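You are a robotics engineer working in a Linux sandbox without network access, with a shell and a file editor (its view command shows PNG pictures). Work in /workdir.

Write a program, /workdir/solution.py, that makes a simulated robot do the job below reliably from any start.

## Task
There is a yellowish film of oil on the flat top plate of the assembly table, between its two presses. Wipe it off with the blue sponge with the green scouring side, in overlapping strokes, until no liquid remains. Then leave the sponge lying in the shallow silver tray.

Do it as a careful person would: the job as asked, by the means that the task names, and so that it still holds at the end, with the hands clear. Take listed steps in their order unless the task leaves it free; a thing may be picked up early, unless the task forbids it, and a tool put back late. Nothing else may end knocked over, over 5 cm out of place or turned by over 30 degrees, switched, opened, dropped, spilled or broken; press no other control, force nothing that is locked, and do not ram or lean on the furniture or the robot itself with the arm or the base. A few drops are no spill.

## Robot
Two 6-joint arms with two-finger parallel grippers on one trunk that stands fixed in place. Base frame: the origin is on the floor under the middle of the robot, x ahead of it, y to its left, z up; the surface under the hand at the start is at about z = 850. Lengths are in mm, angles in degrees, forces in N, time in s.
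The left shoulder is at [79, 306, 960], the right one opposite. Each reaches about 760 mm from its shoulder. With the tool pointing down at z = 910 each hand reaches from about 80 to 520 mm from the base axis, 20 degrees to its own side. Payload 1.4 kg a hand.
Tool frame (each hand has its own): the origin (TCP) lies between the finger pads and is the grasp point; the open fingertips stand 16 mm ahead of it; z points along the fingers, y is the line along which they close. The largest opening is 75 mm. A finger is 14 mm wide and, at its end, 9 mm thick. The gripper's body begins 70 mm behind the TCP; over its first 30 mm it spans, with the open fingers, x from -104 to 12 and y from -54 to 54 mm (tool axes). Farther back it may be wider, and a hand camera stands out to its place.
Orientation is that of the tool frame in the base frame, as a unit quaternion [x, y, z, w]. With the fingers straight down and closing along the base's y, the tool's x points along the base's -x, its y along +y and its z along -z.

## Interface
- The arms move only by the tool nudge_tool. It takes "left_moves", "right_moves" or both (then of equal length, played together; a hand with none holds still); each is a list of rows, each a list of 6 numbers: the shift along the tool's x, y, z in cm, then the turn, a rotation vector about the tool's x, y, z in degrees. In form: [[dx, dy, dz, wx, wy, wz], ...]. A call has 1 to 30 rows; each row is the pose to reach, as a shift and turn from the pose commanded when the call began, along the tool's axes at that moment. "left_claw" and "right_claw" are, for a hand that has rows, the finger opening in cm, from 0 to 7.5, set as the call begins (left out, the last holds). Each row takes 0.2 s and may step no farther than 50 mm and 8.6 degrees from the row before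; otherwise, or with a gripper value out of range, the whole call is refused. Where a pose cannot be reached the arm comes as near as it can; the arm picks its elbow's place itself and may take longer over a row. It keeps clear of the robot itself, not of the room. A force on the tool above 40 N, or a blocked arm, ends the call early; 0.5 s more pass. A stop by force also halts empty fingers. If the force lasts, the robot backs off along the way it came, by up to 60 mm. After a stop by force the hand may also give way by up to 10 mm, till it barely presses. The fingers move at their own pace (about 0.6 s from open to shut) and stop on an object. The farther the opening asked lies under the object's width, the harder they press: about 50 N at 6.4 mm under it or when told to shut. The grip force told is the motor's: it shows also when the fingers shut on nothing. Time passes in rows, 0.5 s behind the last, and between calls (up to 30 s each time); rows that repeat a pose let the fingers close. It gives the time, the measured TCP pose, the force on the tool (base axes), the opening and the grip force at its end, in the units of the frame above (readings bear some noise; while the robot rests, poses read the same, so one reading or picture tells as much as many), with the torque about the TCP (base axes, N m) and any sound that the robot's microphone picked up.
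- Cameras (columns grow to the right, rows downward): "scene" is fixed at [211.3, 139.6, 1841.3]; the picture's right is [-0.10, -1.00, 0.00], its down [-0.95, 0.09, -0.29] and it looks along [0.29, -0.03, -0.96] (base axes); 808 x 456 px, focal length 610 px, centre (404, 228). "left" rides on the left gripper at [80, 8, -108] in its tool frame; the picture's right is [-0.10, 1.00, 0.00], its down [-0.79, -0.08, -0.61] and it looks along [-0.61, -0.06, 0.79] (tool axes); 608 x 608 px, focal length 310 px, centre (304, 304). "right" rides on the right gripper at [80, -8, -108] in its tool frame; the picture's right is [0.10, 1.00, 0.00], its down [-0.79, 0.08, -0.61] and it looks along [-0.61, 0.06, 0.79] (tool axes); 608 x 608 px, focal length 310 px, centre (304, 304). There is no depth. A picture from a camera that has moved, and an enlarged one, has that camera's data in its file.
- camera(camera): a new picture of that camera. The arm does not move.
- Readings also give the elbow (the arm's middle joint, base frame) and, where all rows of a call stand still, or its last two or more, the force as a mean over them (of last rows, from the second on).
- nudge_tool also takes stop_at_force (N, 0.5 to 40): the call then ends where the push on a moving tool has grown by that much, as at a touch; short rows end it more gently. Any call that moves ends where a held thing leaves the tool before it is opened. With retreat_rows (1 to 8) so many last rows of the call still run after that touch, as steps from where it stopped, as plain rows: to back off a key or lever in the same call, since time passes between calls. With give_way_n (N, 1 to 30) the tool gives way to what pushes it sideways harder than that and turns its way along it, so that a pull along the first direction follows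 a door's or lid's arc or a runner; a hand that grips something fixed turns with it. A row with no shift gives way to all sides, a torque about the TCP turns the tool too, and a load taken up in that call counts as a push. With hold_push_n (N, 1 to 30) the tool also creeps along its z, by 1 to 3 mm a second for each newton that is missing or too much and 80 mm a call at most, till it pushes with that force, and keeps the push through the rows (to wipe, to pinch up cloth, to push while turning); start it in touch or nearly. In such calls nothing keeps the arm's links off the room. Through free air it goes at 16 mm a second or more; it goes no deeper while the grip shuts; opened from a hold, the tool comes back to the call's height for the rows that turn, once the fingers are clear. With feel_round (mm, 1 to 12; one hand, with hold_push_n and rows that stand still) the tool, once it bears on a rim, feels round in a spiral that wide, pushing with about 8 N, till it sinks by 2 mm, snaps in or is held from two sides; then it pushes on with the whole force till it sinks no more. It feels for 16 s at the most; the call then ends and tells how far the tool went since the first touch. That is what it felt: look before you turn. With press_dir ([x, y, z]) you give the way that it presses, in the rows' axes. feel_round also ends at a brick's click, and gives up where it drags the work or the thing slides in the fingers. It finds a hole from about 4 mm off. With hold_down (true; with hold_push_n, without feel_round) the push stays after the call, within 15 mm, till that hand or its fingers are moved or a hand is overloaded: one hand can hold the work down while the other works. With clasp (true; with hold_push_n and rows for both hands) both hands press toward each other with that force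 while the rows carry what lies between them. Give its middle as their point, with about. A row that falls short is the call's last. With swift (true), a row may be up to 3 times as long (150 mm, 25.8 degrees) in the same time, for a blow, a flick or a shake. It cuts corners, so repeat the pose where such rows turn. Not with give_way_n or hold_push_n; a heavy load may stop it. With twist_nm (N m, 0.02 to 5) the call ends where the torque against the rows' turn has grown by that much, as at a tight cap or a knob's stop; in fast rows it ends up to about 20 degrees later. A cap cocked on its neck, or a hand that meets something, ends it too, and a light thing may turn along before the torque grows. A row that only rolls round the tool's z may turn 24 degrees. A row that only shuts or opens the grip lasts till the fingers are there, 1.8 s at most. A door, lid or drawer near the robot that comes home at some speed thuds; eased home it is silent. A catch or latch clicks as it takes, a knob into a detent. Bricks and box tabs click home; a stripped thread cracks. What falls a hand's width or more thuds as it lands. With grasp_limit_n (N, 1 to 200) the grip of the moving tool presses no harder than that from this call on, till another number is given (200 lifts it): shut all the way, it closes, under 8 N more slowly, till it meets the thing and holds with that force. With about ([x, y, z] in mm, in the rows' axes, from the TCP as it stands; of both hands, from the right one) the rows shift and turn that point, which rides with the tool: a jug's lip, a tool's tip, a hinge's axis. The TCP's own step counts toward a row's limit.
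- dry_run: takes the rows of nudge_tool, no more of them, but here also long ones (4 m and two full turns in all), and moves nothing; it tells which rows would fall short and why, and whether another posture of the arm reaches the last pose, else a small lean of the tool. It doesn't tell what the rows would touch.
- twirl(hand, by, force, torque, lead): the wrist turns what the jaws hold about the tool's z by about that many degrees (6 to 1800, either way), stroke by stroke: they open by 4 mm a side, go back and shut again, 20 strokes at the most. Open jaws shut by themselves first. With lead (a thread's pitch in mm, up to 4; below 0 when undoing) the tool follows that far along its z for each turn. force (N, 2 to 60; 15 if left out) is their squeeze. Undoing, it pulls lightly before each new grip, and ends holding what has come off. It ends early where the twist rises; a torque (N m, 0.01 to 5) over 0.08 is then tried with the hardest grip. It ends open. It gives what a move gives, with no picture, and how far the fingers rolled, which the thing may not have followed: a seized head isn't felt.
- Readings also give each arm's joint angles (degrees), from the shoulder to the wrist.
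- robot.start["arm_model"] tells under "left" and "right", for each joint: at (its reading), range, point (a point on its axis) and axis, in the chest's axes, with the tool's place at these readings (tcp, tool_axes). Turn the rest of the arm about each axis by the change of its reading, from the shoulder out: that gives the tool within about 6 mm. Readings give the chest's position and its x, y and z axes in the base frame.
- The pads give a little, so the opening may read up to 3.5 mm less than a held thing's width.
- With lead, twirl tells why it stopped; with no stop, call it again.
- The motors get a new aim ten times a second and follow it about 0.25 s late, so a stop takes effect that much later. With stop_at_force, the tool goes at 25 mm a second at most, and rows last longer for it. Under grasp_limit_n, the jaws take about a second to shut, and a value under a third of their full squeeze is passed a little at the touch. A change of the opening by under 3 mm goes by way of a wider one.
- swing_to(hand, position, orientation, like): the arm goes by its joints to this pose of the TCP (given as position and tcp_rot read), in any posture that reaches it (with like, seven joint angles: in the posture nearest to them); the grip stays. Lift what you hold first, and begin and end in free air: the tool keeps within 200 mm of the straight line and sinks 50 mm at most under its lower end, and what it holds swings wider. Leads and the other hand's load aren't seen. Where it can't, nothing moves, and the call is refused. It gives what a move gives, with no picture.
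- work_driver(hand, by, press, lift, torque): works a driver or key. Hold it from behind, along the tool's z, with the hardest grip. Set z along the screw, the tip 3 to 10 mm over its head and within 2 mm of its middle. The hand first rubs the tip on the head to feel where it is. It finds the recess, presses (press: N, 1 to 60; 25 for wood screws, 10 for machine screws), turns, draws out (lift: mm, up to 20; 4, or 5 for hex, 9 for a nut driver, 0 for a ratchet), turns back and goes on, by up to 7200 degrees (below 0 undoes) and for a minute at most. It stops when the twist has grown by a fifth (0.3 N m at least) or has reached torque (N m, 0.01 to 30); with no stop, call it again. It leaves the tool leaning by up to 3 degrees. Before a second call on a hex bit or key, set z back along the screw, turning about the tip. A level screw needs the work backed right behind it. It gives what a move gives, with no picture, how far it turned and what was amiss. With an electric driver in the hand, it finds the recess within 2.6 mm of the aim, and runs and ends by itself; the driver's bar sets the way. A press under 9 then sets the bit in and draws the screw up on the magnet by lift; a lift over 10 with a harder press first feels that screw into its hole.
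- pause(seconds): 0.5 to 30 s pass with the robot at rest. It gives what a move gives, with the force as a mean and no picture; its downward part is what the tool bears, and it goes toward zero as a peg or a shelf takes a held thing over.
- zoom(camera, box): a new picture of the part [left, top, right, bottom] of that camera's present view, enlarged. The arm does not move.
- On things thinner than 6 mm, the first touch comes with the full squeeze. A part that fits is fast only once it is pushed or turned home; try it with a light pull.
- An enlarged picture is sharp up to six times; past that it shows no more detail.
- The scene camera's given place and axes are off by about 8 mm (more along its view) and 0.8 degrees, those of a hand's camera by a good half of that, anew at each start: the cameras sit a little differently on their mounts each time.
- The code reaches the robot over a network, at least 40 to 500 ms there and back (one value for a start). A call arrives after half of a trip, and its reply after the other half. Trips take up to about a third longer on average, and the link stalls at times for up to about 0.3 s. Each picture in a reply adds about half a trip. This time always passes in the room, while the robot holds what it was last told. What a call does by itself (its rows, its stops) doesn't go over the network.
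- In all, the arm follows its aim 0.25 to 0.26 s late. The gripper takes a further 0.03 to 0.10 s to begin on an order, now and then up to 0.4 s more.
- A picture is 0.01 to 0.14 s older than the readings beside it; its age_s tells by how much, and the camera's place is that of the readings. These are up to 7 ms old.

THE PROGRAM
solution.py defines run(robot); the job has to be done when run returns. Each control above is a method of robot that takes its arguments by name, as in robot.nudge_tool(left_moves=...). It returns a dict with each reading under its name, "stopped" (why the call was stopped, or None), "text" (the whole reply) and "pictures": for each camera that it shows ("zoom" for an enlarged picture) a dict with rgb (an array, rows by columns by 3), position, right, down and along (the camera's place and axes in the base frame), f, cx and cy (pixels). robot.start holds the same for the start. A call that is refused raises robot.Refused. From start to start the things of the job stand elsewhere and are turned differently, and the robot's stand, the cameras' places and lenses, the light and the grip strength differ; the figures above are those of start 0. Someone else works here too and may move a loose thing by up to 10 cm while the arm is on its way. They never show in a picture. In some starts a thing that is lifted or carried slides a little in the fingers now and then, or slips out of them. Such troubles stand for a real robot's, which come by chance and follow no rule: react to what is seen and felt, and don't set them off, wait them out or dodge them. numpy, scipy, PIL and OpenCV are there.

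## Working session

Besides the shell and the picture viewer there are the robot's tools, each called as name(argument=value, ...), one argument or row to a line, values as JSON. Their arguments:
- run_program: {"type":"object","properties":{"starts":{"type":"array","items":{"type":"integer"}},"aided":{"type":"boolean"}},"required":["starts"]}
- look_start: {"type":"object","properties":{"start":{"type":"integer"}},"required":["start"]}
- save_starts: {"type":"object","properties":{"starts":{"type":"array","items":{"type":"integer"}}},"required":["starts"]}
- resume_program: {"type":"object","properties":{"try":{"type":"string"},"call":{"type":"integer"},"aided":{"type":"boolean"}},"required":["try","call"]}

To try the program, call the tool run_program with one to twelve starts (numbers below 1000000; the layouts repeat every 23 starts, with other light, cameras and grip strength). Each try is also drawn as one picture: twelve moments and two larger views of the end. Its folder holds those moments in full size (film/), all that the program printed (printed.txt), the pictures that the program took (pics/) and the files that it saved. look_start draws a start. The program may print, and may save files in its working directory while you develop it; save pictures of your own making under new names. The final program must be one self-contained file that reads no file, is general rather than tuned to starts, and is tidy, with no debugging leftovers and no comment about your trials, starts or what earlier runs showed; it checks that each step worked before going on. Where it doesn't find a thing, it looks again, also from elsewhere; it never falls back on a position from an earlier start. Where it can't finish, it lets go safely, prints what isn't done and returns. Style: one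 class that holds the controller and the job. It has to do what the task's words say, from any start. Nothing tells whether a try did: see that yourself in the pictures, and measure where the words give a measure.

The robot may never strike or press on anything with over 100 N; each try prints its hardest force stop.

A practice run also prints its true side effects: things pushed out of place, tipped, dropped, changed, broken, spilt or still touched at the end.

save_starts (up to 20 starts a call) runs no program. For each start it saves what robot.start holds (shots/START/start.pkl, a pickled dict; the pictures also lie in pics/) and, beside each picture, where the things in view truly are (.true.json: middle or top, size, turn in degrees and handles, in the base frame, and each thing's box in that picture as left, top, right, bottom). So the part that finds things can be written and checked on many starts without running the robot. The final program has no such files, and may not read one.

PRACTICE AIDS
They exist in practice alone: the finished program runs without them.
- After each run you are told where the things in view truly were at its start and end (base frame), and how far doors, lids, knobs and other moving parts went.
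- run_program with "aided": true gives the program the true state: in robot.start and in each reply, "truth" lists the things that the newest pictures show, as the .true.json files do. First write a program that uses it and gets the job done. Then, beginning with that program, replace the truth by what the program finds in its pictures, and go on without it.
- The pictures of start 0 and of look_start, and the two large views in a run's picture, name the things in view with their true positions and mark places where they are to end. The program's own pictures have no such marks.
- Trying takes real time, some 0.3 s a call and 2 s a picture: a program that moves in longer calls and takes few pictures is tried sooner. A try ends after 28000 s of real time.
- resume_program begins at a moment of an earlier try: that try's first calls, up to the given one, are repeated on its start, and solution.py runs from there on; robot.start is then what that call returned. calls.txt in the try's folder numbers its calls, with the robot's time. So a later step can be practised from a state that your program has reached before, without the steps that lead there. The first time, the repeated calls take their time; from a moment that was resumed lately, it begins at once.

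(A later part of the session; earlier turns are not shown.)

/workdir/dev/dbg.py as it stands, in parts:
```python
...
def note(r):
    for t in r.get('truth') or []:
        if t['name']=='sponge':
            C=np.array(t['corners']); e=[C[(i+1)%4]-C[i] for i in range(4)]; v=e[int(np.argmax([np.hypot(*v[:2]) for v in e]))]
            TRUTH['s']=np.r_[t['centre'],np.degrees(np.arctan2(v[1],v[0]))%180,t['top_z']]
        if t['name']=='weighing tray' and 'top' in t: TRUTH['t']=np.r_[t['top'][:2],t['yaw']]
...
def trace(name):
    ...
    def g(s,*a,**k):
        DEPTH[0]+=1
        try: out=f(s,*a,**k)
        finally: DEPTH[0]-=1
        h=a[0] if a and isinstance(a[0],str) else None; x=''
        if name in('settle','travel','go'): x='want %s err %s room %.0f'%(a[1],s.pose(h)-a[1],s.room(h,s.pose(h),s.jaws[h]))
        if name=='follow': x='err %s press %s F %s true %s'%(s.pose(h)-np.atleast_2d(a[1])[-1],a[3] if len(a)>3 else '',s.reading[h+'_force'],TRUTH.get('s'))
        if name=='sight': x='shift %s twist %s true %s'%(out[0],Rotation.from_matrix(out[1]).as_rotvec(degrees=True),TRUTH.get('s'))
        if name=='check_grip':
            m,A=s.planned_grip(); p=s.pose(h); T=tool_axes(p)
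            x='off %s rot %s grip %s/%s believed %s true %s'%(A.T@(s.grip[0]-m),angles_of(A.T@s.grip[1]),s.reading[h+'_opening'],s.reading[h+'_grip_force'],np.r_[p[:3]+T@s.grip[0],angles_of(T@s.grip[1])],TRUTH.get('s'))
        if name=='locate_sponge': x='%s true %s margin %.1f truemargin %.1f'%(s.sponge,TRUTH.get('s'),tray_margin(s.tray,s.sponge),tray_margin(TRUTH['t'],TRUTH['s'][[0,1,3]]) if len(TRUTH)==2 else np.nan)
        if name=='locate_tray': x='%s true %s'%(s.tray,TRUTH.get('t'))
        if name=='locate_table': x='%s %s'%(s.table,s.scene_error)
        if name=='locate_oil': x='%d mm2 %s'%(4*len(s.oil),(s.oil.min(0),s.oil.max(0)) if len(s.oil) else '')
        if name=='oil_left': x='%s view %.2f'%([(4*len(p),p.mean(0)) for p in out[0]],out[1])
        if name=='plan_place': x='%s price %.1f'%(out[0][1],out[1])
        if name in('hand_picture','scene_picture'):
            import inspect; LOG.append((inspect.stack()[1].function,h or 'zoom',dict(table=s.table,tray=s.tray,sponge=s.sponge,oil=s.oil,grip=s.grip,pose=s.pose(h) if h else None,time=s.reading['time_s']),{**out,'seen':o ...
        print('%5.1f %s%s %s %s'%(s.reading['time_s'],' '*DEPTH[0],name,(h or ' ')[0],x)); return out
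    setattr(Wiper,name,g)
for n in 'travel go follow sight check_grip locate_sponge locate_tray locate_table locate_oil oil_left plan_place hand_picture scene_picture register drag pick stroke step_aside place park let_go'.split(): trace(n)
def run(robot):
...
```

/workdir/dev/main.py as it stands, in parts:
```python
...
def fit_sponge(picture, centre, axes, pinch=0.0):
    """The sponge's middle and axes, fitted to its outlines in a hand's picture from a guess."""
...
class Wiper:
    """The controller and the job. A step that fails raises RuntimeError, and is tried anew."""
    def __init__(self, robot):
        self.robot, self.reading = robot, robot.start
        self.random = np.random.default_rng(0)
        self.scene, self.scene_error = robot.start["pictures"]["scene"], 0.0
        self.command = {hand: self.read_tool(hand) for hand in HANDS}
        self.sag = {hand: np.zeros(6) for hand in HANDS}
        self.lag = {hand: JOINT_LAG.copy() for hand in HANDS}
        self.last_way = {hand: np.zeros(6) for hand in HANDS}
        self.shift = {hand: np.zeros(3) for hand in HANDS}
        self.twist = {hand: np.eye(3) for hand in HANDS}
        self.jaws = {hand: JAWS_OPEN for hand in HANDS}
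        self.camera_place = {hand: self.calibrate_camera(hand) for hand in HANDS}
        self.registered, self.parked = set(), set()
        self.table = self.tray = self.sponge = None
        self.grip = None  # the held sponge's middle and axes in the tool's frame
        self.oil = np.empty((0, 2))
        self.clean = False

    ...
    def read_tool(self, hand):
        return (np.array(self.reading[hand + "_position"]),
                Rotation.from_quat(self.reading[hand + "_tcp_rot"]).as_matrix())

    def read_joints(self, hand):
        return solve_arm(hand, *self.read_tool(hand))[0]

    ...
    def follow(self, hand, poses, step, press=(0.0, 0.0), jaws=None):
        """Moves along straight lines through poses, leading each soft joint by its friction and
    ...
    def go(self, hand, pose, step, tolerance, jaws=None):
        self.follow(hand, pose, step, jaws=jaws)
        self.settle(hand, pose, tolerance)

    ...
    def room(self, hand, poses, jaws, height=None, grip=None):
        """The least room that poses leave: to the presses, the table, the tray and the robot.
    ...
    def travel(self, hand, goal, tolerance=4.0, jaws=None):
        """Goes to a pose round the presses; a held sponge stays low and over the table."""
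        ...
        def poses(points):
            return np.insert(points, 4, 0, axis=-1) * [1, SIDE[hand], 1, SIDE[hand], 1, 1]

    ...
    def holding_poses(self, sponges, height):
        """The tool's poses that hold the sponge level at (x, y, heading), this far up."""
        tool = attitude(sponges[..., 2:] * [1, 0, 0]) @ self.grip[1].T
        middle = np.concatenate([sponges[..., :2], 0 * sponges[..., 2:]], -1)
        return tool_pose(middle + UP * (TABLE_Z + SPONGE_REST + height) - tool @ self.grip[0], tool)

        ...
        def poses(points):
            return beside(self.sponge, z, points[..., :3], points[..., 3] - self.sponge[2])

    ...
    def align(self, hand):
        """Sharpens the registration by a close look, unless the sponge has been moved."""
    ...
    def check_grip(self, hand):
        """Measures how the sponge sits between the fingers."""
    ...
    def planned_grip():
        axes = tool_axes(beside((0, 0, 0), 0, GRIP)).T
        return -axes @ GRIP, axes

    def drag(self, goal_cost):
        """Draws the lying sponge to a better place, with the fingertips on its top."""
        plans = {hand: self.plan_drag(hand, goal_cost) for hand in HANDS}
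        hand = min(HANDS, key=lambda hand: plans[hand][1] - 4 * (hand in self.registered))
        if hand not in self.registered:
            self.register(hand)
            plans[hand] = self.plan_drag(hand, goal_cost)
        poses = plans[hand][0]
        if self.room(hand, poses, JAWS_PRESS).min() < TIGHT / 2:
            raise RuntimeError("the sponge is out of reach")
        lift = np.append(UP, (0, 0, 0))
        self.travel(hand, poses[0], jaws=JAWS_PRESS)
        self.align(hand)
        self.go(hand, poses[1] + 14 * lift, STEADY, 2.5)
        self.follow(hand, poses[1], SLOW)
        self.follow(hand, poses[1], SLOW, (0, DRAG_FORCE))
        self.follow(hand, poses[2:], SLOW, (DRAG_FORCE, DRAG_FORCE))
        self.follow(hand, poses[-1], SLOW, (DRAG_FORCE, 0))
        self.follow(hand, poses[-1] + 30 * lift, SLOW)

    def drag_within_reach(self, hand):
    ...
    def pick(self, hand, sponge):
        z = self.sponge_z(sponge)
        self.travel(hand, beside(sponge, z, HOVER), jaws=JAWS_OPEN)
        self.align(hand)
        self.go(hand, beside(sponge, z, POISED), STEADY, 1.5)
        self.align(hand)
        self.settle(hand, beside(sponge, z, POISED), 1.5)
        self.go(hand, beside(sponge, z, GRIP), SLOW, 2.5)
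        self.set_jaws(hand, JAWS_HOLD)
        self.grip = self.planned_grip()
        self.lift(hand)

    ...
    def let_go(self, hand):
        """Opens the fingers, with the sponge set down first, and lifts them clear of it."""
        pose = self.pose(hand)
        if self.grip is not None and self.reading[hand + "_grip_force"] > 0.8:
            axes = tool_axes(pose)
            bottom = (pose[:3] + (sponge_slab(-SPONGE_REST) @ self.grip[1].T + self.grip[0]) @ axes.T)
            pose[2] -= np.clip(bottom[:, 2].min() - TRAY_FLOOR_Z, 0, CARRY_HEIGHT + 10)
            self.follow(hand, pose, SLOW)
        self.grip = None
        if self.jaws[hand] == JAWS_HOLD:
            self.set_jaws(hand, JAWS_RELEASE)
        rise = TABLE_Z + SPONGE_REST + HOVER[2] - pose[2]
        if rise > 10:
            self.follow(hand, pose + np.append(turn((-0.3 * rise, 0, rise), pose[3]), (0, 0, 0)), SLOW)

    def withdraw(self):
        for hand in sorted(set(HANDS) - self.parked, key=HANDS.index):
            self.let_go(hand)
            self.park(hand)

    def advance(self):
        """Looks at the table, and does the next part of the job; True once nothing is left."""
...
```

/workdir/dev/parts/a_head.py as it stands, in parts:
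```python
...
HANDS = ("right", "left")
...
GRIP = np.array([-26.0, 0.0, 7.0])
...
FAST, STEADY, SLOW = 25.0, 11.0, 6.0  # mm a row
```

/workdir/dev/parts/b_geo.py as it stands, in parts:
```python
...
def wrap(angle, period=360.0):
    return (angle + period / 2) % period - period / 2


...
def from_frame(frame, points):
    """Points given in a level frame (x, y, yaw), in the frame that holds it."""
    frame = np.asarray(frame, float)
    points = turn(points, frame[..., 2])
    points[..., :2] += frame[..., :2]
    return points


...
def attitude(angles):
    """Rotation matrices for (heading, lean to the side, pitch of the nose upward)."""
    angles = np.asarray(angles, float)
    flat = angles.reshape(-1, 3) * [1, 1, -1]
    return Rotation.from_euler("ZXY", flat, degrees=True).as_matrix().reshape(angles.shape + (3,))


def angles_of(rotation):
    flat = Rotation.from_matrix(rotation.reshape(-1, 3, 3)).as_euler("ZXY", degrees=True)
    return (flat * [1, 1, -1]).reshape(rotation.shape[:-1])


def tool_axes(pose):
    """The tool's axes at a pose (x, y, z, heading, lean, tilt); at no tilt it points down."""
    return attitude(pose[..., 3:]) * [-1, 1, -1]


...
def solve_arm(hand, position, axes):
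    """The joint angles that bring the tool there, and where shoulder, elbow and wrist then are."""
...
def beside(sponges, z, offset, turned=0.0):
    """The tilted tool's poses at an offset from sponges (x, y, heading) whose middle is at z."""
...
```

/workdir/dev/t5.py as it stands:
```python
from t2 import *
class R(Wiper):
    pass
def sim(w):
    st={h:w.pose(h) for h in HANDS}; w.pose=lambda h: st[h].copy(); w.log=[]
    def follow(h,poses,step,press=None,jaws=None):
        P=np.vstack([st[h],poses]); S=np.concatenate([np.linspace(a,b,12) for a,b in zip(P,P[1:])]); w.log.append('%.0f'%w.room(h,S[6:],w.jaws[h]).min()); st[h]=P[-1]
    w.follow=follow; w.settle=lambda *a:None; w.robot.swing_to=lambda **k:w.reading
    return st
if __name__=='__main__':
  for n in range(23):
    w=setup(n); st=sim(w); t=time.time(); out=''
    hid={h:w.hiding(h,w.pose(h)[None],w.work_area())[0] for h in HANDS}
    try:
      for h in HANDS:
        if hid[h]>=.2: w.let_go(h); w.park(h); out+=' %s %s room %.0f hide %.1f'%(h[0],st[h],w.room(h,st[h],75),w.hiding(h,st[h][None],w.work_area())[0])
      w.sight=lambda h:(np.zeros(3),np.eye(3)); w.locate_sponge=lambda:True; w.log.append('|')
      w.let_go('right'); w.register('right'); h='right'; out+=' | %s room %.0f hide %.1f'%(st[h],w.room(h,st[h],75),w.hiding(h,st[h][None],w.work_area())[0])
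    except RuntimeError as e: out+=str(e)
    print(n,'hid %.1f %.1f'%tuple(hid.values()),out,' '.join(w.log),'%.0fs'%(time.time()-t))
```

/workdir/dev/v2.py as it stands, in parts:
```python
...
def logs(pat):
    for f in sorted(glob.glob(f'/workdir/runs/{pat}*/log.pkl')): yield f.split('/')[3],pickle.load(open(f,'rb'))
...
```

```bash
cd /workdir/dev; cat > edit.py <<'EOF'
A,B,C,D=['/workdir/dev/parts/'+n for n in('a_head.py','b_geo.py','c_vis.py','d_cls.py')]
def sub(path, old, new):
    s=open(path).read(); assert s.count(old)==1,(path,s.count(old),old); open(path,'w').write(s.replace(old,new))
def block(path, first, after, new):
    s=open(path).read(); a=s.index(first); b=s.index(after,a+1); open(path,'w').write(s[:a]+new+s[b:])
EOF
python - <<'EOF'
from edit import *
sub(D,'self.registered, self.parked = set(), set()','self.registered, self.parked, self.at_sponge = set(), set(), set()')
sub(D,'''        self.align(hand)
        self.go(hand, poses[1] + 14 * lift, STEADY, 2.5)''','''        self.align(hand)
        self.at_sponge.add(hand)
        self.go(hand, poses[1] + 14 * lift, STEADY, 2.5)''')
sub(D,'''        self.follow(hand, poses[-1] + 30 * lift, SLOW)''','''        self.follow(hand, poses[-1] + 30 * lift, SLOW)
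        self.at_sponge.discard(hand)''')
sub(D,'''        self.go(hand, beside(sponge, z, GRIP), SLOW, 2.5)''','''        self.at_sponge.add(hand)
        self.go(hand, beside(sponge, z, GRIP), SLOW, 2.5)''')
sub(D,'''(0, 0, 0)), SLOW)

    def withdraw(self):
        for hand in sorted(set(HANDS) - self.parked, key=HANDS.index):
            self.let_go(hand)
''','''(0, 0, 0)), SLOW)
        self.at_sponge.discard(hand)

    def withdraw(self):
        for hand in sorted(set(HANDS) - self.parked, key=HANDS.index):
            if hand in self.at_sponge:
                self.let_go(hand)
''')
s=open('dbg.py').read()
s=s.replace("LOG=[];","OUT=open('dbg.txt','w'); _print=print\ndef print(*a):\n    _print(*a,file=OUT,flush=True)\n    if not str(a[0]).lstrip()[:1].isdigit(): _print(*a)\nLOG=[];")
s=s.replace("time=s.reading['time_s'])","time=s.reading['time_s'],read=s.read_tool(h) if h else None,way=s.last_way.get(h),force=s.reading.get(str(h)+'_force'))")
s=s.replace("            TRUTH['s']=","            TRUTH['raw']=t; TRUTH['s']=").replace("if len(TRUTH)==2","if len(TRUTH)==3")
open('dbg.py','w').write(s)
EOF
sed -i 's/w.let_go(h); //; s/w.let_go(.right.); //' t5.py; ./mk.sh; python t5.py | cut -c1-12,100-
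cat > exp1.py <<'EOF'

def wipe(s,hand):
    rng=np.random.default_rng(1); n=0; P=[]
    while len(P)<14:
        sp=np.r_[from_frame(s.table,rng.uniform([40,-150],[400,170])),rng.uniform(-60,90)]
        p=s.holding_poses(sp,rng.uniform(32,45))+np.r_[0,0,0,0,rng.uniform(-12,12),rng.uniform(-3,8)]
        if s.room(hand,p,55)>35: P.append(p)
    P.sort(key=lambda p:p[3])
    for p in P:
        s.travel(hand,p); s.robot.camera(camera='scene'); s.check_grip(hand)
    s.clean=True
Wiper.wipe=wipe
EOF
cat main.py exp1.py dbg.py > ../solution.py
```

```text
0 hid 7.3 0.   0.   12.] room 75 hide 0.0 44 | 53 43 1s
1 hid 12.1 0    0.   18.] room 75 hide 0.0 30 | 50 53 2s
2 hid 9.1 0.   0.   18.] room 75 hide 0.0 50 | 50 70 1s
3 hid 0.0 0.
4 hid 8.5 0.   0.   18.] room 75 hide 0.0 36 | 50 50 3s
5 hid 11.3 0    0.   26.] room 75 hide 0.0 52 | 41 47 1s
6 hid 7.2 0.   0.   21.] room 75 hide 0.0 52 | 47 44 1s
7 hid 0.1 0.
8 hid 14.1 0    0.   23.] room 75 hide 0.0 51 | 41 42 1s
9 hid 8.1 0.   0.   22.] room 75 hide 0.0 35 | 49 51 2s
10 hid 0.0 0
11 hid 0.0 0
12 hid 8.4 0    0.   23.] room 79 hide 0.0 44 | 50 50 2s
13 hid 9.3 0    0.   19.] room 76 hide 0.0 35 | 50 57 2s
14 hid 0.0 0
15 hid 7.6 0    0.   12.] room 75 hide 0.0 49 | 41 53 2s
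16 hid 0.0 0
17 hid 7.6 0    0.   26.] room 75 hide 0.0 51 | 50 56 1s
18 hid 0.5 0    0.    9.] room 76 hide 0.0 48 | 50 61 0s
19 hid 7.7 0    0.   19.] room 75 hide 0.0 36 | 48 52 1s
20 hid 0.0 0
21 hid 5.6 0    0.   15.] room 76 hide 0.0 49 | 51 58 1s
22 hid 0.0 0
```

run_program(
  starts=[1,4,10,20,17,2],
  aided=true,
)

```text
start 1: the program ran to its end; ended at 303 s after 129 calls; force stops 0; side effects: sponge was laid on the spill, not wiped over it; picture: runs/015_start1/film.png
truly, at the start (base frame, mm): sponge middle [454.0, 110.0, 866.0]; weighing tray top [658.0, -46.0, 854.0], turned -131.0 degrees; weighing tray middle [658.0, -46.0, 858.0], turned -131.0 degrees; right press ram middle [728.0, -286.0, 948.0], slid to 0.0 (shut 0.0, open 50.0); left press ram middle [745.0, 180.0, 950.0], slid to 0.0 (shut 0.0, open 50.0)
truly, at the end (base frame, mm): sponge middle [633.0, -74.0, 870.0]; weighing tray top [658.0, -46.0, 854.0], turned -131.0 degrees; left press ram middle [745.0, 180.0, 950.0], slid to 0.0 (shut 0.0, open 50.0); left closing rod middle [598.0, -617.0, 981.0], turned to -0.0 degrees (shut 0.0, open 80.0)
truly, parts that move: right press ram slides from 0 (shut) to 50 (open) mm: 0 at the start, 0 to 0 on the way, 0 at the end; left press ram slides from 0 (shut) to 50 (open) mm: 0 at the start, 0 to 0 on the way, 0 at the end; left closing rod turns from 0 (shut) to 80 (open) degrees: -0 at the start, -0 to -0 on the way, -0 at the end
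Trying anew: the right arm was stopped: stopped in row 1 (right hand): the held thing left the tool; the commanded pose is now the measured one.
The oil is wiped off and the sponge lies in the tray.

start 4: the program ran to its end; ended at 273 s after 122 calls; force stops 0; side effects: none; picture: runs/015_start4/film.png
truly, at the start (base frame, mm): sponge middle [466.0, 108.0, 866.0]; weighing tray top [666.0, -73.0, 854.0], turned -86.0 degrees; weighing tray middle [666.0, -73.0, 858.0], turned -86.0 degrees; right press ram middle [728.0, -286.0, 948.0], slid to 0.0 (shut 0.0, open 50.0); left press ram middle [745.0, 180.0, 950.0], slid to 0.0 (shut 0.0, open 50.0)
truly, at the end (base frame, mm): sponge middle [665.0, -78.0, 870.0]; weighing tray top [666.0, -73.0, 854.0], turned -86.0 degrees; left press ram middle [745.0, 180.0, 950.0], slid to 0.0 (shut 0.0, open 50.0); left closing rod middle [598.0, -617.0, 981.0], turned to -0.0 degrees (shut 0.0, open 80.0)
truly, parts that move: right press ram slides from 0 (shut) to 50 (open) mm: 0 at the start, 0 to 0 on the way, 0 at the end; left press ram slides from 0 (shut) to 50 (open) mm: 0 at the start, 0 to 0 on the way, 0 at the end; left closing rod turns from 0 (shut) to 80 (open) degrees: -0 at the start, -0 to -0 on the way, -0 at the end
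The oil is wiped off and the sponge lies in the tray.

start 10: the program ran to its end; ended at 817 s after 298 calls; force stops 0; side effects: sponge tipped; sponge was laid on the spill, not wiped over it; picture: runs/015_start10/film.png
truly, at the start (base frame, mm): sponge middle [543.0, 105.0, 866.0]; weighing tray top [701.0, -157.0, 854.0], turned -128.0 degrees; weighing tray middle [701.0, -157.0, 858.0], turned -128.0 degrees
truly, at the end (base frame, mm): sponge middle [512.0, 75.0, 883.0]; weighing tray top [701.0, -157.0, 854.0], turned -128.0 degrees
truly, parts that move: left press ram slides from 0 (shut) to 50 (open) mm: 0 at the start, 0 to 0 on the way, 0 at the end; right press ram slides from 0 (shut) to 50 (open) mm: 0 at the start, 0 to 0 on the way, 0 at the end
Trying anew: the sponge is not where it lay.
Trying anew: the sponge has been moved.
Trying anew: the right hand does not see the sponge where it lay.
Trying anew: the right hand does not see the sponge where it lay.
Trying anew: the right hand does not see the sponge where it lay.
Trying anew: the sponge has been moved.
Trying anew: the cameras disagree about the sponge.
Trying anew: the right hand does not see the sponge where it lay.
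Trying anew: the right hand does not see the sponge where it lay.
Trying anew: the cameras disagree about the sponge.
Trying anew: the right hand does not see the sponge where it lay.
Trying anew: the right hand does not see the sponge where it lay.
Trying anew: the right hand does not see the sponge where it lay.
Not done.

start 20: the program ran to its end; ended at 237 s after 118 calls; force stops 0; side effects: sponge was laid on the spill, not wiped over it; picture: runs/015_start20/film.png
truly, at the start (base frame, mm): sponge middle [452.0, 182.0, 866.0]; weighing tray top [678.0, 0.0, 854.0], turned 172.0 degrees; left closing rod middle [598.0, -517.0, 981.0], turned to -0.0 degrees (shut 0.0, open 80.0)
truly, at the end (base frame, mm): sponge middle [633.0, 13.0, 870.0]; weighing tray top [678.0, 0.0, 854.0], turned 172.0 degrees; left closing rod middle [598.0, -517.0, 981.0], turned to -0.0 degrees (shut 0.0, open 80.0)
truly, parts that move: left closing rod turns from 0 (shut) to 80 (open) degrees: -0 at the start, -0 to -0 on the way, -0 at the end; left press ram slides from 0 (shut) to 50 (open) mm: 0 at the start, 0 to 0 on the way, 0 at the end; right press ram slides from 0 (shut) to 50 (open) mm: 0 at the start, 0 to 0 on the way, 0 at the end
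The oil is wiped off and the sponge lies in the tray.

start 17: the program ran to its end; ended at 383 s after 154 calls; force stops 1, the hardest at 40 N; side effects: none; picture: runs/015_start17/film.png
truly, at the start (base frame, mm): sponge middle [501.0, 54.0, 866.0]; weighing tray top [701.0, 45.0, 854.0], turned 147.0 degrees; right press ram middle [778.0, -336.0, 948.0], slid to 0.0 (shut 0.0, open 50.0); weighing tray middle [701.0, 45.0, 858.0], turned 147.0 degrees
truly, at the end (base frame, mm): sponge middle [661.0, 70.0, 870.0]; weighing tray top [701.0, 45.0, 854.0], turned 147.0 degrees
truly, parts that move: right press ram slides from 0 (shut) to 50 (open) mm: 0 at the start, 0 to 0 on the way, 0 at the end; left press ram slides from 0 (shut) to 50 (open) mm: 0 at the start, 0 to 0 on the way, 0 at the end
Trying anew: the right arm was stopped: stopped in row 2 (right hand): the force on the tool passed its limit at 40 N (the readings are from after the stop); the commanded pose is now the measured one.
The oil is wiped off and the sponge lies in the tray.

start 2: the program ran to its end; ended at 235 s after 111 calls; force stops 0; side effects: sponge was laid on the spill, not wiped over it; picture: runs/015_start2/film.png
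truly, at the start (base frame, mm): sponge middle [502.0, -33.0, 866.0]; weighing tray top [768.0, -217.0, 854.0], turned 97.0 degrees; weighing tray middle [768.0, -217.0, 858.0], turned 97.0 degrees; right press ram middle [778.0, -436.0, 948.0], slid to 0.0 (shut 0.0, open 50.0)
truly, at the end (base frame, mm): sponge middle [760.0, -193.0, 870.0]; weighing tray top [768.0, -217.0, 854.0], turned 97.0 degrees
truly, parts that move: right press ram slides from 0 (shut) to 50 (open) mm: 0 at the start, 0 to 0 on the way, 0 at the end; left press ram slides from 0 (shut) to 50 (open) mm: 0 at the start, 0 to 0 on the way, 0 at the end
The oil is wiped off and the sponge lies in the tray.
```

```bash
cd /workdir/runs; for n in 1 17; do echo == $n; grep -B9 -A7 -m1 Trying 015_start$n/dbg.txt | cut -c1-200; done; echo == 10; head -32 015_start10/dbg.txt | cut -c1-200; ls 015_start10/film
```

```text
== 1
 78.8   follow r err [-0.3  0.8  3.1  0.  -0.2  0.4] press  F [1.3, -0.7, 1.6] true [454.  110.  866.   83.6 882. ]
 81.2  go r want [449.9  85.4 906.   84.    0.   44. ] err [ 0.7  0.8  0.6 -0.3 -0.1  0. ] room 24
 81.2  sight r shift [-2.6 10.1  0.2] twist [ 2.9 -0.1 -1.7] true [454.  110.  866.   83.6 882. ]
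 84.0   follow r err [-0.7  0.9  1.5  0.2 -0.2  0.2] press  F [0.5, -0.5, 1.2] true [454.  110.  866.   83.6 882. ]
 84.0  go r want [450.3  89.4 873.   84.    0.   44. ] err [-0.7  0.9  1.5  0.2 -0.2  0.2] room 27
 89.3   follow r err [-0.9 -0.8 -1.  -0.   0.4 -0.2] press  F [3.7, 3.4, -1.2] true [452.  111.  891.   84.2 908. ]
 89.3  go r want [450.3  90.5 901.7  84.2  -0.   44.5] err [-0.9 -0.8 -1.  -0.   0.4 -0.2] room 23
 89.3  check_grip r off [ 1.9  1.3 -3.7] rot [0.8 0.6 0.3] grip 53.6/3.8 believed [450.9 117.6 890.2  85.1   0.9   0.7] true [452.  111.  891.   84.2 908. ]
 89.3 pick r 
Trying anew: the right arm was stopped: stopped in row 1 (right hand): the held thing left the tool; the commanded pose is now the measured one.
100.3  follow r err [-0.2  0.9 -1.5  0.1  0.  -0.4] press  F [-0.7, -0.3, 1.0] true [436.   50.  877.   52.7 894. ]
104.9  follow r err [-1.3  1.5 -0.7  0.2  0.   0.3] press  F [-0.6, 1.6, -2.2] true [436.   51.  866.   51.8 882. ]
104.9 let_go r 
116.9   follow r err [ 1.8 -0.  -3.5  0.4  0.5 -0.6] press  F [-0.7, 1.8, -1.9] true [436.   51.  866.   51.8 882. ]
116.9  travel r want [ 210.  -380.   989.2    7.4    0.    26.8] err [ 1.8 -0.  -3.5  0.4  0.5 -0.6] room 73
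117.9 park r 
117.9 locate_tray   [655.  -38.8  49.5] true [ 658.  -46. -131.]
== 17
236.3  follow r err [ 0.4  0.   0.2  0.   0.2 -0.3] press  F [-3.3, -0.5, -0.7] true [465.  -31.  907.   61.7 926. ]
236.3 travel r want [454.9 -42.5 918.3  60.9  -8.1  44.9] err [ 0.4  0.   0.2  0.   0.2 -0.3] room 76
236.3 check_grip r off [ 2.2  0.8 -0.4] rot [-0.2 -0.3  0.7] grip 55.6/3.5 believed [469.2 -17.9 911.4  60.7  -8.2   1.4] true [465.  -31.  907.   61.7 926. ]
236.3  check_grip r off [ 2.4  0.7 -0.5] rot [-0.3 -0.3  0.7] grip 55.6/3.5 believed [469.4 -17.7 911.4  60.7  -8.2   1.4] true [465.  -31.  907.   61.7 926. ]
236.3  locate_tray   [700.   60.8 147.5] true [701.  45. 147.]
236.3  plan_place r [645.   57.8 886.2  57.8 -12.4  53.6] price 12.2
249.8   follow r err [ 1.9  0.5  0.5 -0.5 -0.   0.4] press  F [-15.6, -8.0, -1.8] true [646.   62.  884.   58.3 905. ]
249.8  travel r want [645.   57.8 910.2  57.8 -12.4  53.6] err [ 1.9  0.5  0.5 -0.5 -0.   0.4] room 17
249.8  check_grip r off [ 2.4  0.5 -3.1] rot [-1.6  1.8 -2.5] grip 55.6/3.7 believed [663.4  83.1 905.8  56.1 -10.3   7.8] true [646.   62.  884.   58.6 905. ]
Trying anew: the right arm was stopped: stopped in row 2 (right hand): the force on the tool passed its limit at 40 N (the readings are from after the stop); the commanded pose is now the measured one
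252.5  follow r err [ 1.8  2.7 17.9 -0.3 -1.1  1.8] press  F [2.3, 1.2, 0.1] true [648.   65.  883.   60.9 904. ]
256.3  follow r err [-1.9  0.6 28.3 -0.4 -1.3  2.3] press  F [-11.4, -5.2, -3.3] true [650.   65.  875.   58.7 897. ]
256.3 let_go r 
273.1   follow r err [-2.2  0.  -0.4 -0.1  0.2  1.6] press  F [-1.1, 2.2, -0.3] true [650.   65.  875.   58.7 897. ]
273.1  travel r want [ 216.  -380.   935.3   13.2    0.     5.1] err [-2.2  0.  -0.4 -0.1  0.2  1.6] room 72
274.0 park r 
274.0 locate_tray   [700.   60.8 147.5] true [701.  45. 147.]
== 10
  0.0 locate_table   [395.  -49.8  -0.2] 22
  0.0 locate_tray   [ 695.  -169.8   52. ] true [ 701. -157. -128.]
  0.0 locate_sponge   [540.   92.3 134. ] true [543.  105.  866.  134.5 882. ] margin -276.9 truemargin -279.0
  0.0 locate_oil   3704 mm2 (array([485. , -82.5]), array([545. ,  -6.5]))
  0.0 plan_place r [ 697.7 -142.3  882.7   28.1  -11.4   45.5] price 6.4
  0.0 plan_place l [ 637.3 -144.   889.9  -56.    22.    59. ] price 761.1
 24.7    follow r err [ 0.2 -1.4  0.1  0.   0.  -0. ] press  F [-7.5, -3.4, -1.8] true [543.  105.  866.  134.5 882. ]
 24.7   travel r want [529.2  42.  936.4  79.9   0.   44. ] err [ 0.2 -1.4  0.1  0.   0.  -0. ] room 54
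 24.7   sight r shift [-5.  -9.3  2.2] twist [ 1.4 -0.1 -1.2] true [543.  105.  866.  134.5 882. ]
 37.8     follow r err [-0.3  0.4  3.8 -0.1 -0.8  0.5] press  F [0.8, 1.5, -1.3] true [543.  105.  866.  134.5 882. ]
 37.8    travel r want [ 211.5 -380.   959.1   14.     0.     7.7] err [-0.3  0.4  3.8 -0.1 -0.8  0.5] room 74
 38.5   park r 
 38.5   locate_sponge   [540.   92.3 134. ] true [543.  105.  866.  134.5 882. ] margin -276.9 truemargin -279.0
 38.5  register r 
 52.5   follow r err [ 0.3  0.9 -0.9  0.1 -0.3 -0.3] press  F [-7.0, -3.9, -2.9] true [543.  105.  866.  134.5 882. ]
 52.5  travel r want [533.3  26.1 928.   74.    0.   44. ] err [ 0.3  0.9 -0.9  0.1 -0.3 -0.3] room 63
 52.5  sight r shift [ -3.3 -12.4   2.1] twist [ 1.7 -0.5 -1.1] true [543.  105.  866.  134.5 882. ]
 55.7   follow r err [-1.4 -1.3 -8.7  0.2  0.2 -0.2] press  F [5.8, 2.5, 1.0] true [543.  105.  866.  134.5 882. ]
 60.8  go r want [544.3  64.5 906.   74.    0.   44. ] err [ -5.4  -3.2 -13.5  -0.1   1.3  -1. ] room 8
 62.0  follow r err [ 5.8  4.5  6.2  0.4 -1.4  1.9] press  F [3.4, 1.0, 3.9] true [545.  107.  866.  134.6 882. ]
 63.8  follow r err [-2.6 -1.9 -6.2  0.1  0.9 -1.2] press (0, 3.0) F [-3.6, -2.1, 4.8] true [546.  108.  867.  134.5 887. ]
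 69.0  follow r err [ -8.8 -10.  -21.1  -0.3   4.2  -2.3] press (3.0, 3.0) F [9.5, 5.1, 0.2] true [512.   75.  883.  141.1 915. ]
 70.8  follow r err [ -3.2  -1.  -11.9  -0.1   2.1  -0.4] press (3.0, 0) F [3.0, 0.8, -0.8] true [512.   75.  883.  141.1 915. ]
 73.3  follow r err [-7.9 -5.3 -8.   0.4  2.8 -1.4] press  F [-1.7, -1.0, -1.9] true [512.   75.  883.  141.1 915. ]
 73.3 drag   
 85.8   follow r err [-11.2   3.    0.9  -0.3   1.5  -2.3] press  F [0.3, 1.2, -2.9] true [512.   75.  883.  141.1 915. ]
 85.8  travel r want [ 215.4 -380.   980.8   15.9    0.    21.7] err [-11.2   3.    0.9  -0.3   1.5  -2.3] room 64
 86.6 park r 
 86.6 locate_tray   [ 695.  -169.8   52. ] true [ 701. -157. -128.]
 98.8   follow r err [-6.2 -4.4 -8.8  0.2 -1.6 -2.7] press  F [-4.5, -2.5, -1.8] true [512.   75.  883.  141.1 915. ]
100.7  travel r want [404.9 -69.8 980.    0.    0.   12. ] err [2.8 2.1 1.4 0.3 0.5 0.5] room 50
112.0    follow r err [-4.6  3.9  1.7 -0.2  0.8 -0.2] press  F [2.5, 0.9, 1.0] true [512.   75.  883.  141.1 915. ]
00_0s.png
01_58s.png
02_99s.png
03_199s.png
04_307s.png
05_397s.png
06_474s.png
07_529s.png
08_624s.png
09_718s.png
10_769s.png
11_817s.png
```

View /workdir/runs/015_start10/film.png

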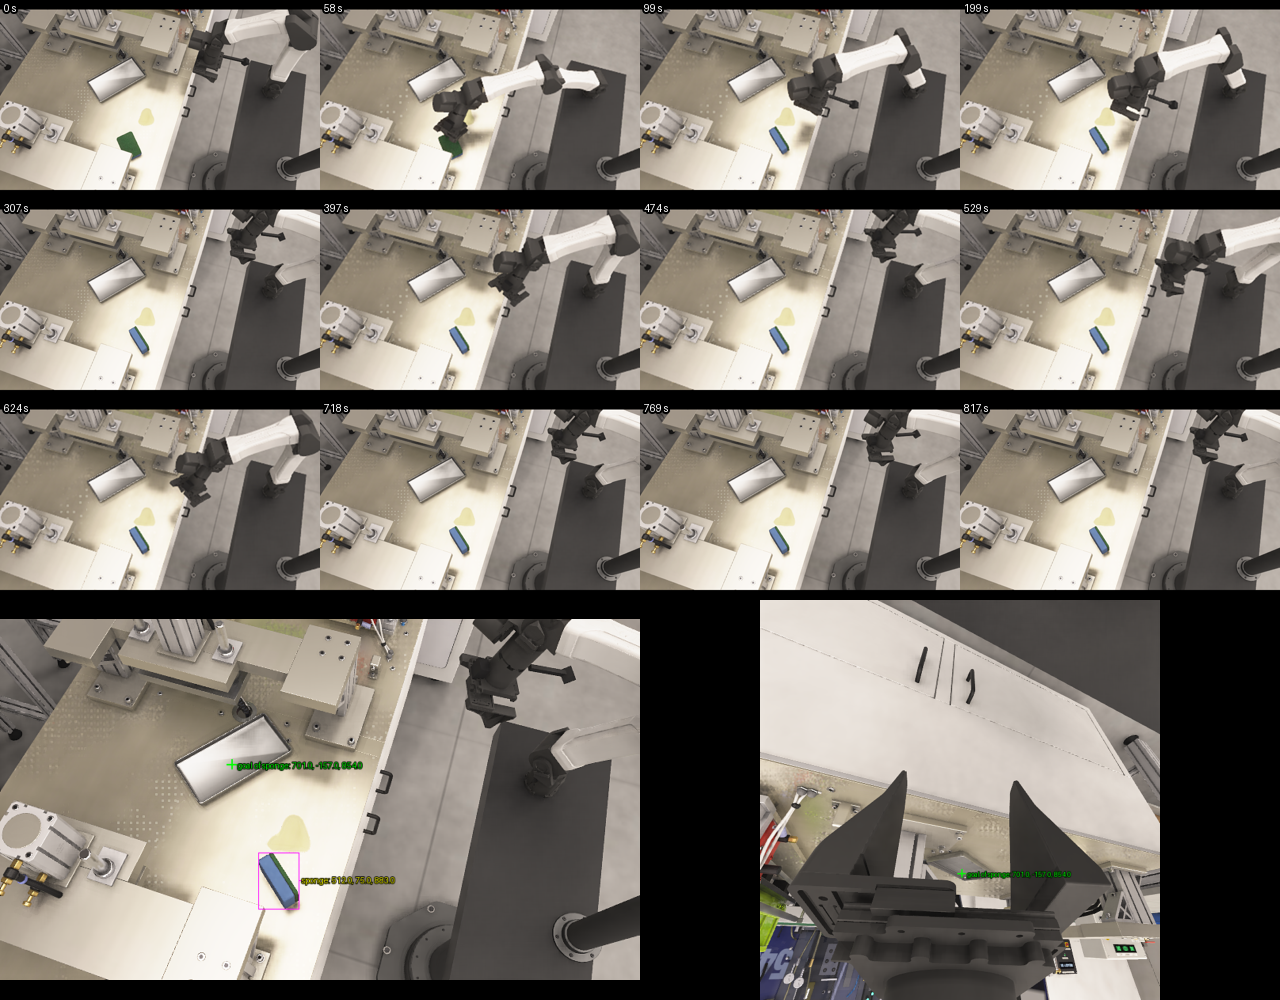

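```bash
cd /workdir/runs; sed -n 14,34p 015_start10/calls.txt | cut -c1-260; cd ../dev; cat > t6.py <<'EOF'
import sys; from v2 import *
np.set_printoptions(precision=1,suppress=True,linewidth=200)
m,A=Wiper.planned_grip(); DATA={}
for pat in sys.argv[1:]:
 for name,log in logs(pat):
    for tag,c,st,p,t in log:
        if tag not in('check_grip','sight'): continue
        pos,ax=st['read']; q=solve_arm(c,pos,ax)[0]
        if tag=='check_grip': s=fit_sponge(p,m,A,.065)
        else:
            if t['s'][4]>888: continue
            pose=st['pose']; tool=tool_axes(pose); mid=np.r_[st['sponge'][:2],866]; L=attitude([st['sponge'][2],0,0])
            s=fit_sponge(p,(mid-pose[:3])@tool,tool.T@L)
        if s is None: continue
        bel=np.r_[pos+ax@s[0],angles_of(ax@s[1])]
        DATA.setdefault((name,c),[]).append(dict(tag=tag,q=q,seen=s,true=t['s'],way=st['way'],time=st['time'],scene=st['sponge'],raw=t['raw']))
        if '17' in name or 'start2' == name[4:]: print(name,c[0],tag[:5],'%4.0f'%st['time'],'q',q,'true-read',t['s'][:3]-bel[:3],'yaw %.1f'%wrap(t['s'][3]-bel[3],180),bel[4:] if tag=='sight' else '',st['force'])
pickle.dump(DATA,open('data.pkl','wb'))
print(t['raw'])
EOF
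python t6.py 015
```

```text
14 38.6 s camera
15 38.8 s zoom
16 46.5 s nudge_tool
17 52.5 s nudge_tool
18 52.6 s camera
19 55.7 s nudge_tool
20 56.7 s nudge_tool
21 57.6 s nudge_tool
22 58.8 s nudge_tool
23 59.8 s nudge_tool
24 60.8 s nudge_tool
25 62.0 s nudge_tool
26 63.8 s nudge_tool
27 69.0 s nudge_tool
28 70.8 s nudge_tool
29 73.3 s nudge_tool
30 79.9 s nudge_tool
31 85.8 s nudge_tool
32 86.6 s swing_to
33 86.7 s camera
34 87.0 s zoom
015_start17 r sight   36 q [ 29.   50.7  47.2  57.3  51.8 -53.6] true-read [ -0.9 -12.5 -14.1] yaw 0.7 [-4.5  2.4] [-7.4, -3.8, -2.9]
015_start17 r sight   67 q [ 25.   43.3  60.9  49.7  48.5 -57.5] true-read [ -1.  -10.9 -15.7] yaw 0.6 [-4.6  2. ] [-7.9, -3.7, -1.8]
015_start17 r sight  119 q [ 46.3  29.2  84.6  35.  127.8  39.4] true-read [  3.8 -16.8  -9.4] yaw -0.6 [-4.4 -1.1] [2.0, 0.9, 1.9]
015_start17 r sight  125 q [ 43.5  28.3  91.7  23.9 119.2  40.4] true-read [  2.2 -12.1 -11.1] yaw -0.5 [-4.3 -1.3] [-2.0, -1.9, 1.2]
015_start17 r check  137 q [ 42.7  29.2  90.5  23.9 119.2  39.5] true-read [  1.1 -10.  -11.8] yaw -0.2  [-1.1, -0.4, -3.4]
015_start17 r check  142 q [ 42.4  28.7  85.6  64.7 133.5  86.7] true-read [ 4.1 -8.1  1. ] yaw 0.3  [-1.5, -0.8, 0.9]
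015_start17 r check  148 q [ 39.4   0.8 125.7  26.6 136.3  59.8] true-read [ 2.8 -9.  -5.8] yaw -1.0  [1.1, 3.9, -0.7]
015_start17 r check  151 q [ 41.9  16.  107.5  28.1 134.8  54.8] true-read [  4.8 -10.8  -5.2] yaw -1.6  [-3.6, -5.3, -0.6]
015_start17 r check  156 q [ 34.    1.6 124.7  19.  125.1  40.1] true-read [ 0.8 -8.4 -8.6] yaw 1.6  [1.8, 3.1, 0.0]
015_start17 r check  160 q [ 46.1  11.9 112.4  16.9 117.7  42.7] true-read [  4.3 -13.  -11.2] yaw -1.5  [-2.4, -1.7, -0.3]
015_start17 r check  164 q [ 42.3  -0.5 132.2   0.8 109.9  27. ] true-read [  2.5 -10.6 -13.9] yaw -2.6  [-0.8, 2.0, -0.4]
015_start17 r check  171 q [29.7 40.3 76.1 12.6 97.   8.5] true-read [  0.8  -4.7 -16.1] yaw -2.4  [-6.3, -2.7, 0.1]
015_start17 r check  178 q [ 52.7  21.2 102.2  12.3 109.4  24.9] true-read [  6.2 -14.7 -14.5] yaw -1.0  [-0.9, -2.6, -1.0]
015_start17 r check  193 q [14.1 54.2 49.9 29.  76.4  1.4] true-read [ -1.5  -0.9 -17.7] yaw -1.5  [-8.5, -2.5, -1.6]
015_start17 r check  202 q [ 13.1  -4.  133.8   4.4  73.5   0.5] true-read [  0.5  -4.3 -15.6] yaw -2.7  [3.6, 1.8, -0.3]
015_start17 r check  214 q [12.7 61.7 38.7 30.3 71.4 -4.1] true-read [ -2.7  -2.8 -21.2] yaw -2.4  [16.8, 3.8, 0.5]
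015_start17 r check  225 q [ 11.7 -13.8 142.2   3.2  68.9 -22.7] true-read [  1.1  -3.8 -15.4] yaw 1.4  [0.7, 1.1, 0.5]
015_start17 r check  231 q [ 41.6  15.1 112.2   3.   90.2  -3.4] true-read [  4.2 -12.3 -16.4] yaw 1.6  [-3.7, -3.2, 0.6]
015_start17 r check  236 q [ 27.6  16.7 106.   15.5  68.7 -27.1] true-read [  0.7  -7.2 -15.5] yaw 0.6  [-3.3, -0.5, -0.7]
015_start17 r check  236 q [ 27.6  16.7 106.   15.5  68.7 -27.1] true-read [  0.6  -7.4 -15.5] yaw 0.7  [-3.3, -0.5, -0.7]
015_start17 r check  250 q [ 27.7  68.8  25.9  32.5  69.5 -24.9] true-read [-12.2 -15.3 -32.8] yaw 1.3  [-15.6, -8.0, -1.8]
015_start2 r sight   31 q [ 15.1  42.8  59.7  66.4  47.3 -74.6] true-read [-2.4 -5.8  2.5] yaw -3.4 [-2.8 -0.2] [0.2, -0.4, 0.2]
015_start2 r sight   55 q [ 15.3  38.1  69.7  58.9  48.8 -73.9] true-read [-2.1 -6.2  1.4] yaw -3.3 [-2.8 -0.2] [-5.1, -1.0, -0.8]
015_start2 r sight   90 q [ 31.6   8.1 115.5  13.8  82.  -11.9] true-read [-3.8 -4.1 -5. ] yaw -2.0 [-2.8  0.8] [-3.7, -2.7, -0.6]
015_start2 r sight   92 q [ 32.   10.9 118.    6.8  82.9 -11.1] true-read [-2.6 -4.2 -5.2] yaw -1.8 [-2.9  0.9] [0.7, -0.4, 2.4]
015_start2 r check   97 q [ 32.3  12.1 118.5   4.6  83.4 -10.3] true-read [-2.5 -5.3 -4.6] yaw -1.3  [0.6, -0.2, -3.0]
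015_start2 r check  108 q [ 33.3  22.   95.7  51.5 132.8  62.7] true-read [-1.9 -2.1 -6.1] yaw -0.9  [-3.8, -1.5, -1.0]
015_start2 r check  113 q [ 28.6   6.9 121.1  15.6 132.   35.3] true-read [ 0.9 -0.9 -6.4] yaw 0.4  [3.3, 3.0, -0.1]
015_start2 r check  117 q [ 17.3  -5.1 134.3   9.2 118.8  18.9] true-read [ 0.5  0.9 -5.5] yaw 0.9  [2.8, 2.0, -1.1]
015_start2 r check  121 q [ 33.6   1.4 125.7  11.9 114.   25.9] true-read [-0.9 -3.6 -5.6] yaw -2.7  [-2.2, -2.1, -2.0]
015_start2 r check  127 q [ 5.1 34.6 84.4 14.2 98.6 -3.5] true-read [-1.3 -0.9 -4.8] yaw 0.2  [-5.6, -0.1, -0.8]
015_start2 r check  133 q [ 26.6 -11.2 143.3  -2.8 102.8  10.8] true-read [-1.8 -2.2 -5.2] yaw -2.5  [3.4, 0.5, -0.3]
015_start2 r check  139 q [20.  32.3 91.6  3.7 93.7 -4.3] true-read [-1.7 -1.4 -5.4] yaw -1.9  [-5.4, -1.5, -1.4]
015_start2 r check  149 q [ 43.1   7.5 121.2   4.6 106.4  12.4] true-read [-1.1 -4.3 -6.4] yaw -1.0  [-1.7, -2.6, -0.5]
015_start2 r check  160 q [  4.8  49.5  59.1  25.2  73.9 -10.7] true-read [-2.7 -2.1 -3. ] yaw -3.0  [-7.4, -0.3, -1.4]
015_start2 r check  168 q [ -5.5  -4.9 134.3   7.4  64.1 -19.4] true-read [-3.   1.4 -1.1] yaw -2.8  [2.7, 1.0, -0.4]
015_start2 r check  177 q [  3.9  55.3  51.3  24.2  69.6 -15.5] true-read [-2.3 -4.9 -3.5] yaw -1.8  [-8.7, -0.9, -1.4]
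015_start2 r check  187 q [-10.8 -13.6 142.8   7.5  55.7 -44.8] true-read [-2.7  1.4 -0.8] yaw 0.1  [2.2, -0.1, 0.6]
015_start2 r check  193 q [ 29.5   3.8 128.   -2.7  84.8 -17.2] true-read [-2.2 -4.3 -4.5] yaw 1.6  [-2.4, -2.9, -0.7]
015_start2 r check  198 q [ 13.    8.2 118.6  11.4  61.8 -43.3] true-read [-2.9 -2.2 -1.7] yaw -3.2  [-4.5, 0.2, -0.6]
015_start2 r check  198 q [ 13.    8.2 118.6  11.4  61.8 -43.3] true-read [-3.  -2.1 -1.7] yaw -2.9  [-4.5, 0.2, -0.6]
015_start2 r check  214 q [ 9.1 68.3 27.5 30.4 91.1  1.7] true-read [-2.2 -2.7 -6.5] yaw -2.6  [-8.0, -0.9, -1.4]
{'name': 'sponge', 'centre': [665.0, -78.0, 870.0], 'corners': [[712.0, -106.0, 871.0], [709.0, -46.0, 857.0], [619.0, -51.0, 857.0], [622.0, -111.0, 883.0]], 'top_z': 886.0}
```

```bash
cd /workdir/dev; python - <<'EOF'
s=open('dbg.py').read()
s=s.replace("        if name=='sight':","        if name=='send': x='cmd %s read %s ik %s'%(solve_arm(h,*s.command[h])[0],np.delete(s.reading[h+'_joint angles'],2),s.read_joints(h))\n        if name=='sight':")
s=s.replace("'travel go follow","'send travel go follow")
open('dbg.py','w').write(s)
EOF
cat > exp2.py <<'EOF'

_drag=Wiper.drag
def drag(s,*a):
    _drag(s,*a); raise KeyError
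Wiper.drag=drag
EOF
cat main.py exp2.py dbg.py > ../solution.py
```

```text
(no output)
```

run_program(
  starts=[10],
  aided=true,
)

```text
start 10: the program ran to its end; ended at 66 s after 24 calls; force stops 0; side effects: sponge tipped; sponge was laid on the spill, not wiped over it; picture: runs/016_start10/film.png
truly, at the start (base frame, mm): sponge middle [543.0, 105.0, 866.0]; weighing tray top [701.0, -157.0, 854.0], turned -128.0 degrees; weighing tray middle [701.0, -157.0, 858.0], turned -128.0 degrees
truly, at the end (base frame, mm): sponge middle [510.0, 74.0, 883.0]; weighing tray top [701.0, -157.0, 854.0], turned -128.0 degrees; weighing tray middle [701.0, -157.0, 858.0], turned -128.0 degrees; left press ram middle [845.0, 180.0, 950.0], slid to 0.0 (shut 0.0, open 50.0)
truly, parts that move: left press ram slides from 0 (shut) to 50 (open) mm: 0 at the start, 0 to 0 on the way, 0 at the end; right press ram slides from 0 (shut) to 50 (open) mm: 0 at the start, 0 to 0 on the way, 0 at the end
Traceback (most recent call last):
  File "solution.py", line 1291, in run
    try: Wiper(Spy(robot)).run()
         ~~~~~~~~~~~~~~~~~~~~~^^
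  File "solution.py", line 1226, in run
    if self.advance():
       ~~~~~~~~~~~~^^
  File "solution.py", line 1209, in advance
    self.drag_within_reach(hand)
    ~~~~~~~~~~~~~~~~~~~~~~^^^^^^
  File "solution.py", line 1078, in drag_within_reach
    self.drag(goal_cost)
    ~~~~~~~~~^^^^^^^^^^^
  File "solution.py", line 1269, in g
    try: out=f(s,*a,**k)
             ~^^^^^^^^^^
  File "solution.py", line 1240, in drag
    _drag(s,*a); raise KeyError
                 ^^^^^^^^^^^^^^
KeyError
```

```bash
cd /workdir/runs; tail -32 016_start10/dbg.txt | cut -c1-200
```

```text
 53.9  go r want [541.   64.3 906.   69.5   0.   44. ] err [ 0.1 -1.  -0.4 -0.   0.1 -0. ] room 25
 55.3   send r cmd [ 33.   62.6  38.1  43.5  64.4 -27.6] read [ 32.7  62.6  35.9  45.   64.  -27.9] ik [ 32.7  62.6  35.8  45.1  64.  -27.9]
 55.3  follow r err [ 1.   1.2  5.7  0.1 -0.2  0.4] press  F [3.2, 0.2, 2.5] true [544.  106.  866.  134.5 882. ]
 56.9   send r cmd [ 33.   63.8  38.8  45.3  65.1 -27.6] read [ 32.8  62.2  37.4  44.   64.3 -27.7] ik [ 32.8  62.1  37.6  43.9  64.4 -27.7]
 56.9  follow r err [ 0.4  0.5  1.7 -0.3 -0.2  0.2] press (0, 3.0) F [-3.6, -3.9, 2.7] true [544.  105.  866.  134.5 883. ]
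 62.5   send r cmd [ 28.2  55.5  51.3  64.1  49.5 -68.5] read [ 28.5  55.7  51.3  62.5  49.8 -68. ] ik [ 28.5  55.8  51.1  62.7  49.8 -68.1]
 62.5  follow r err [ -2.3  -6.5 -21.3  -0.5   1.9  -2.2] press (3.0, 3.0) F [4.2, 2.6, 0.4] true [510.   74.  883.  138.5 915. ]
 64.0   send r cmd [ 28.2  54.4  49.   63.5  48.1 -68.5] read [ 28.3  55.1  50.1  63.3  48.3 -68.6] ik [ 28.3  55.2  49.9  63.4  48.3 -68.6]
 64.0  follow r err [-0.5 -3.  -8.6  0.1  0.9 -0.5] press (3.0, 0) F [2.6, 1.4, -0.6] true [510.   74.  883.  138.5 915. ]
 66.2   send r cmd [ 28.8  55.9  40.9  71.   48.1 -67.8] read [ 28.7  55.7  41.1  71.   48.3 -67.9] ik [ 28.7  55.7  41.2  71.   48.3 -67.9]
 66.2  follow r err [-1.3  0.7 -3.9 -0.1  0.8 -0.3] press  F [0.4, 0.1, 0.5] true [510.   74.  883.  138.5 915. ]
Traceback (most recent call last):
  File "solution.py", line 1291, in run
    try: Wiper(Spy(robot)).run()
         ~~~~~~~~~~~~~~~~~~~~~^^
  File "solution.py", line 1226, in run
    if self.advance():
       ~~~~~~~~~~~~^^
  File "solution.py", line 1209, in advance
    self.drag_within_reach(hand)
    ~~~~~~~~~~~~~~~~~~~~~~^^^^^^
  File "solution.py", line 1078, in drag_within_reach
    self.drag(goal_cost)
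    ~~~~~~~~~^^^^^^^^^^^
  File "solution.py", line 1269, in g
    try: out=f(s,*a,**k)
             ~^^^^^^^^^^
  File "solution.py", line 1240, in drag
    _drag(s,*a); raise KeyError
                 ^^^^^^^^^^^^^^
KeyError
```

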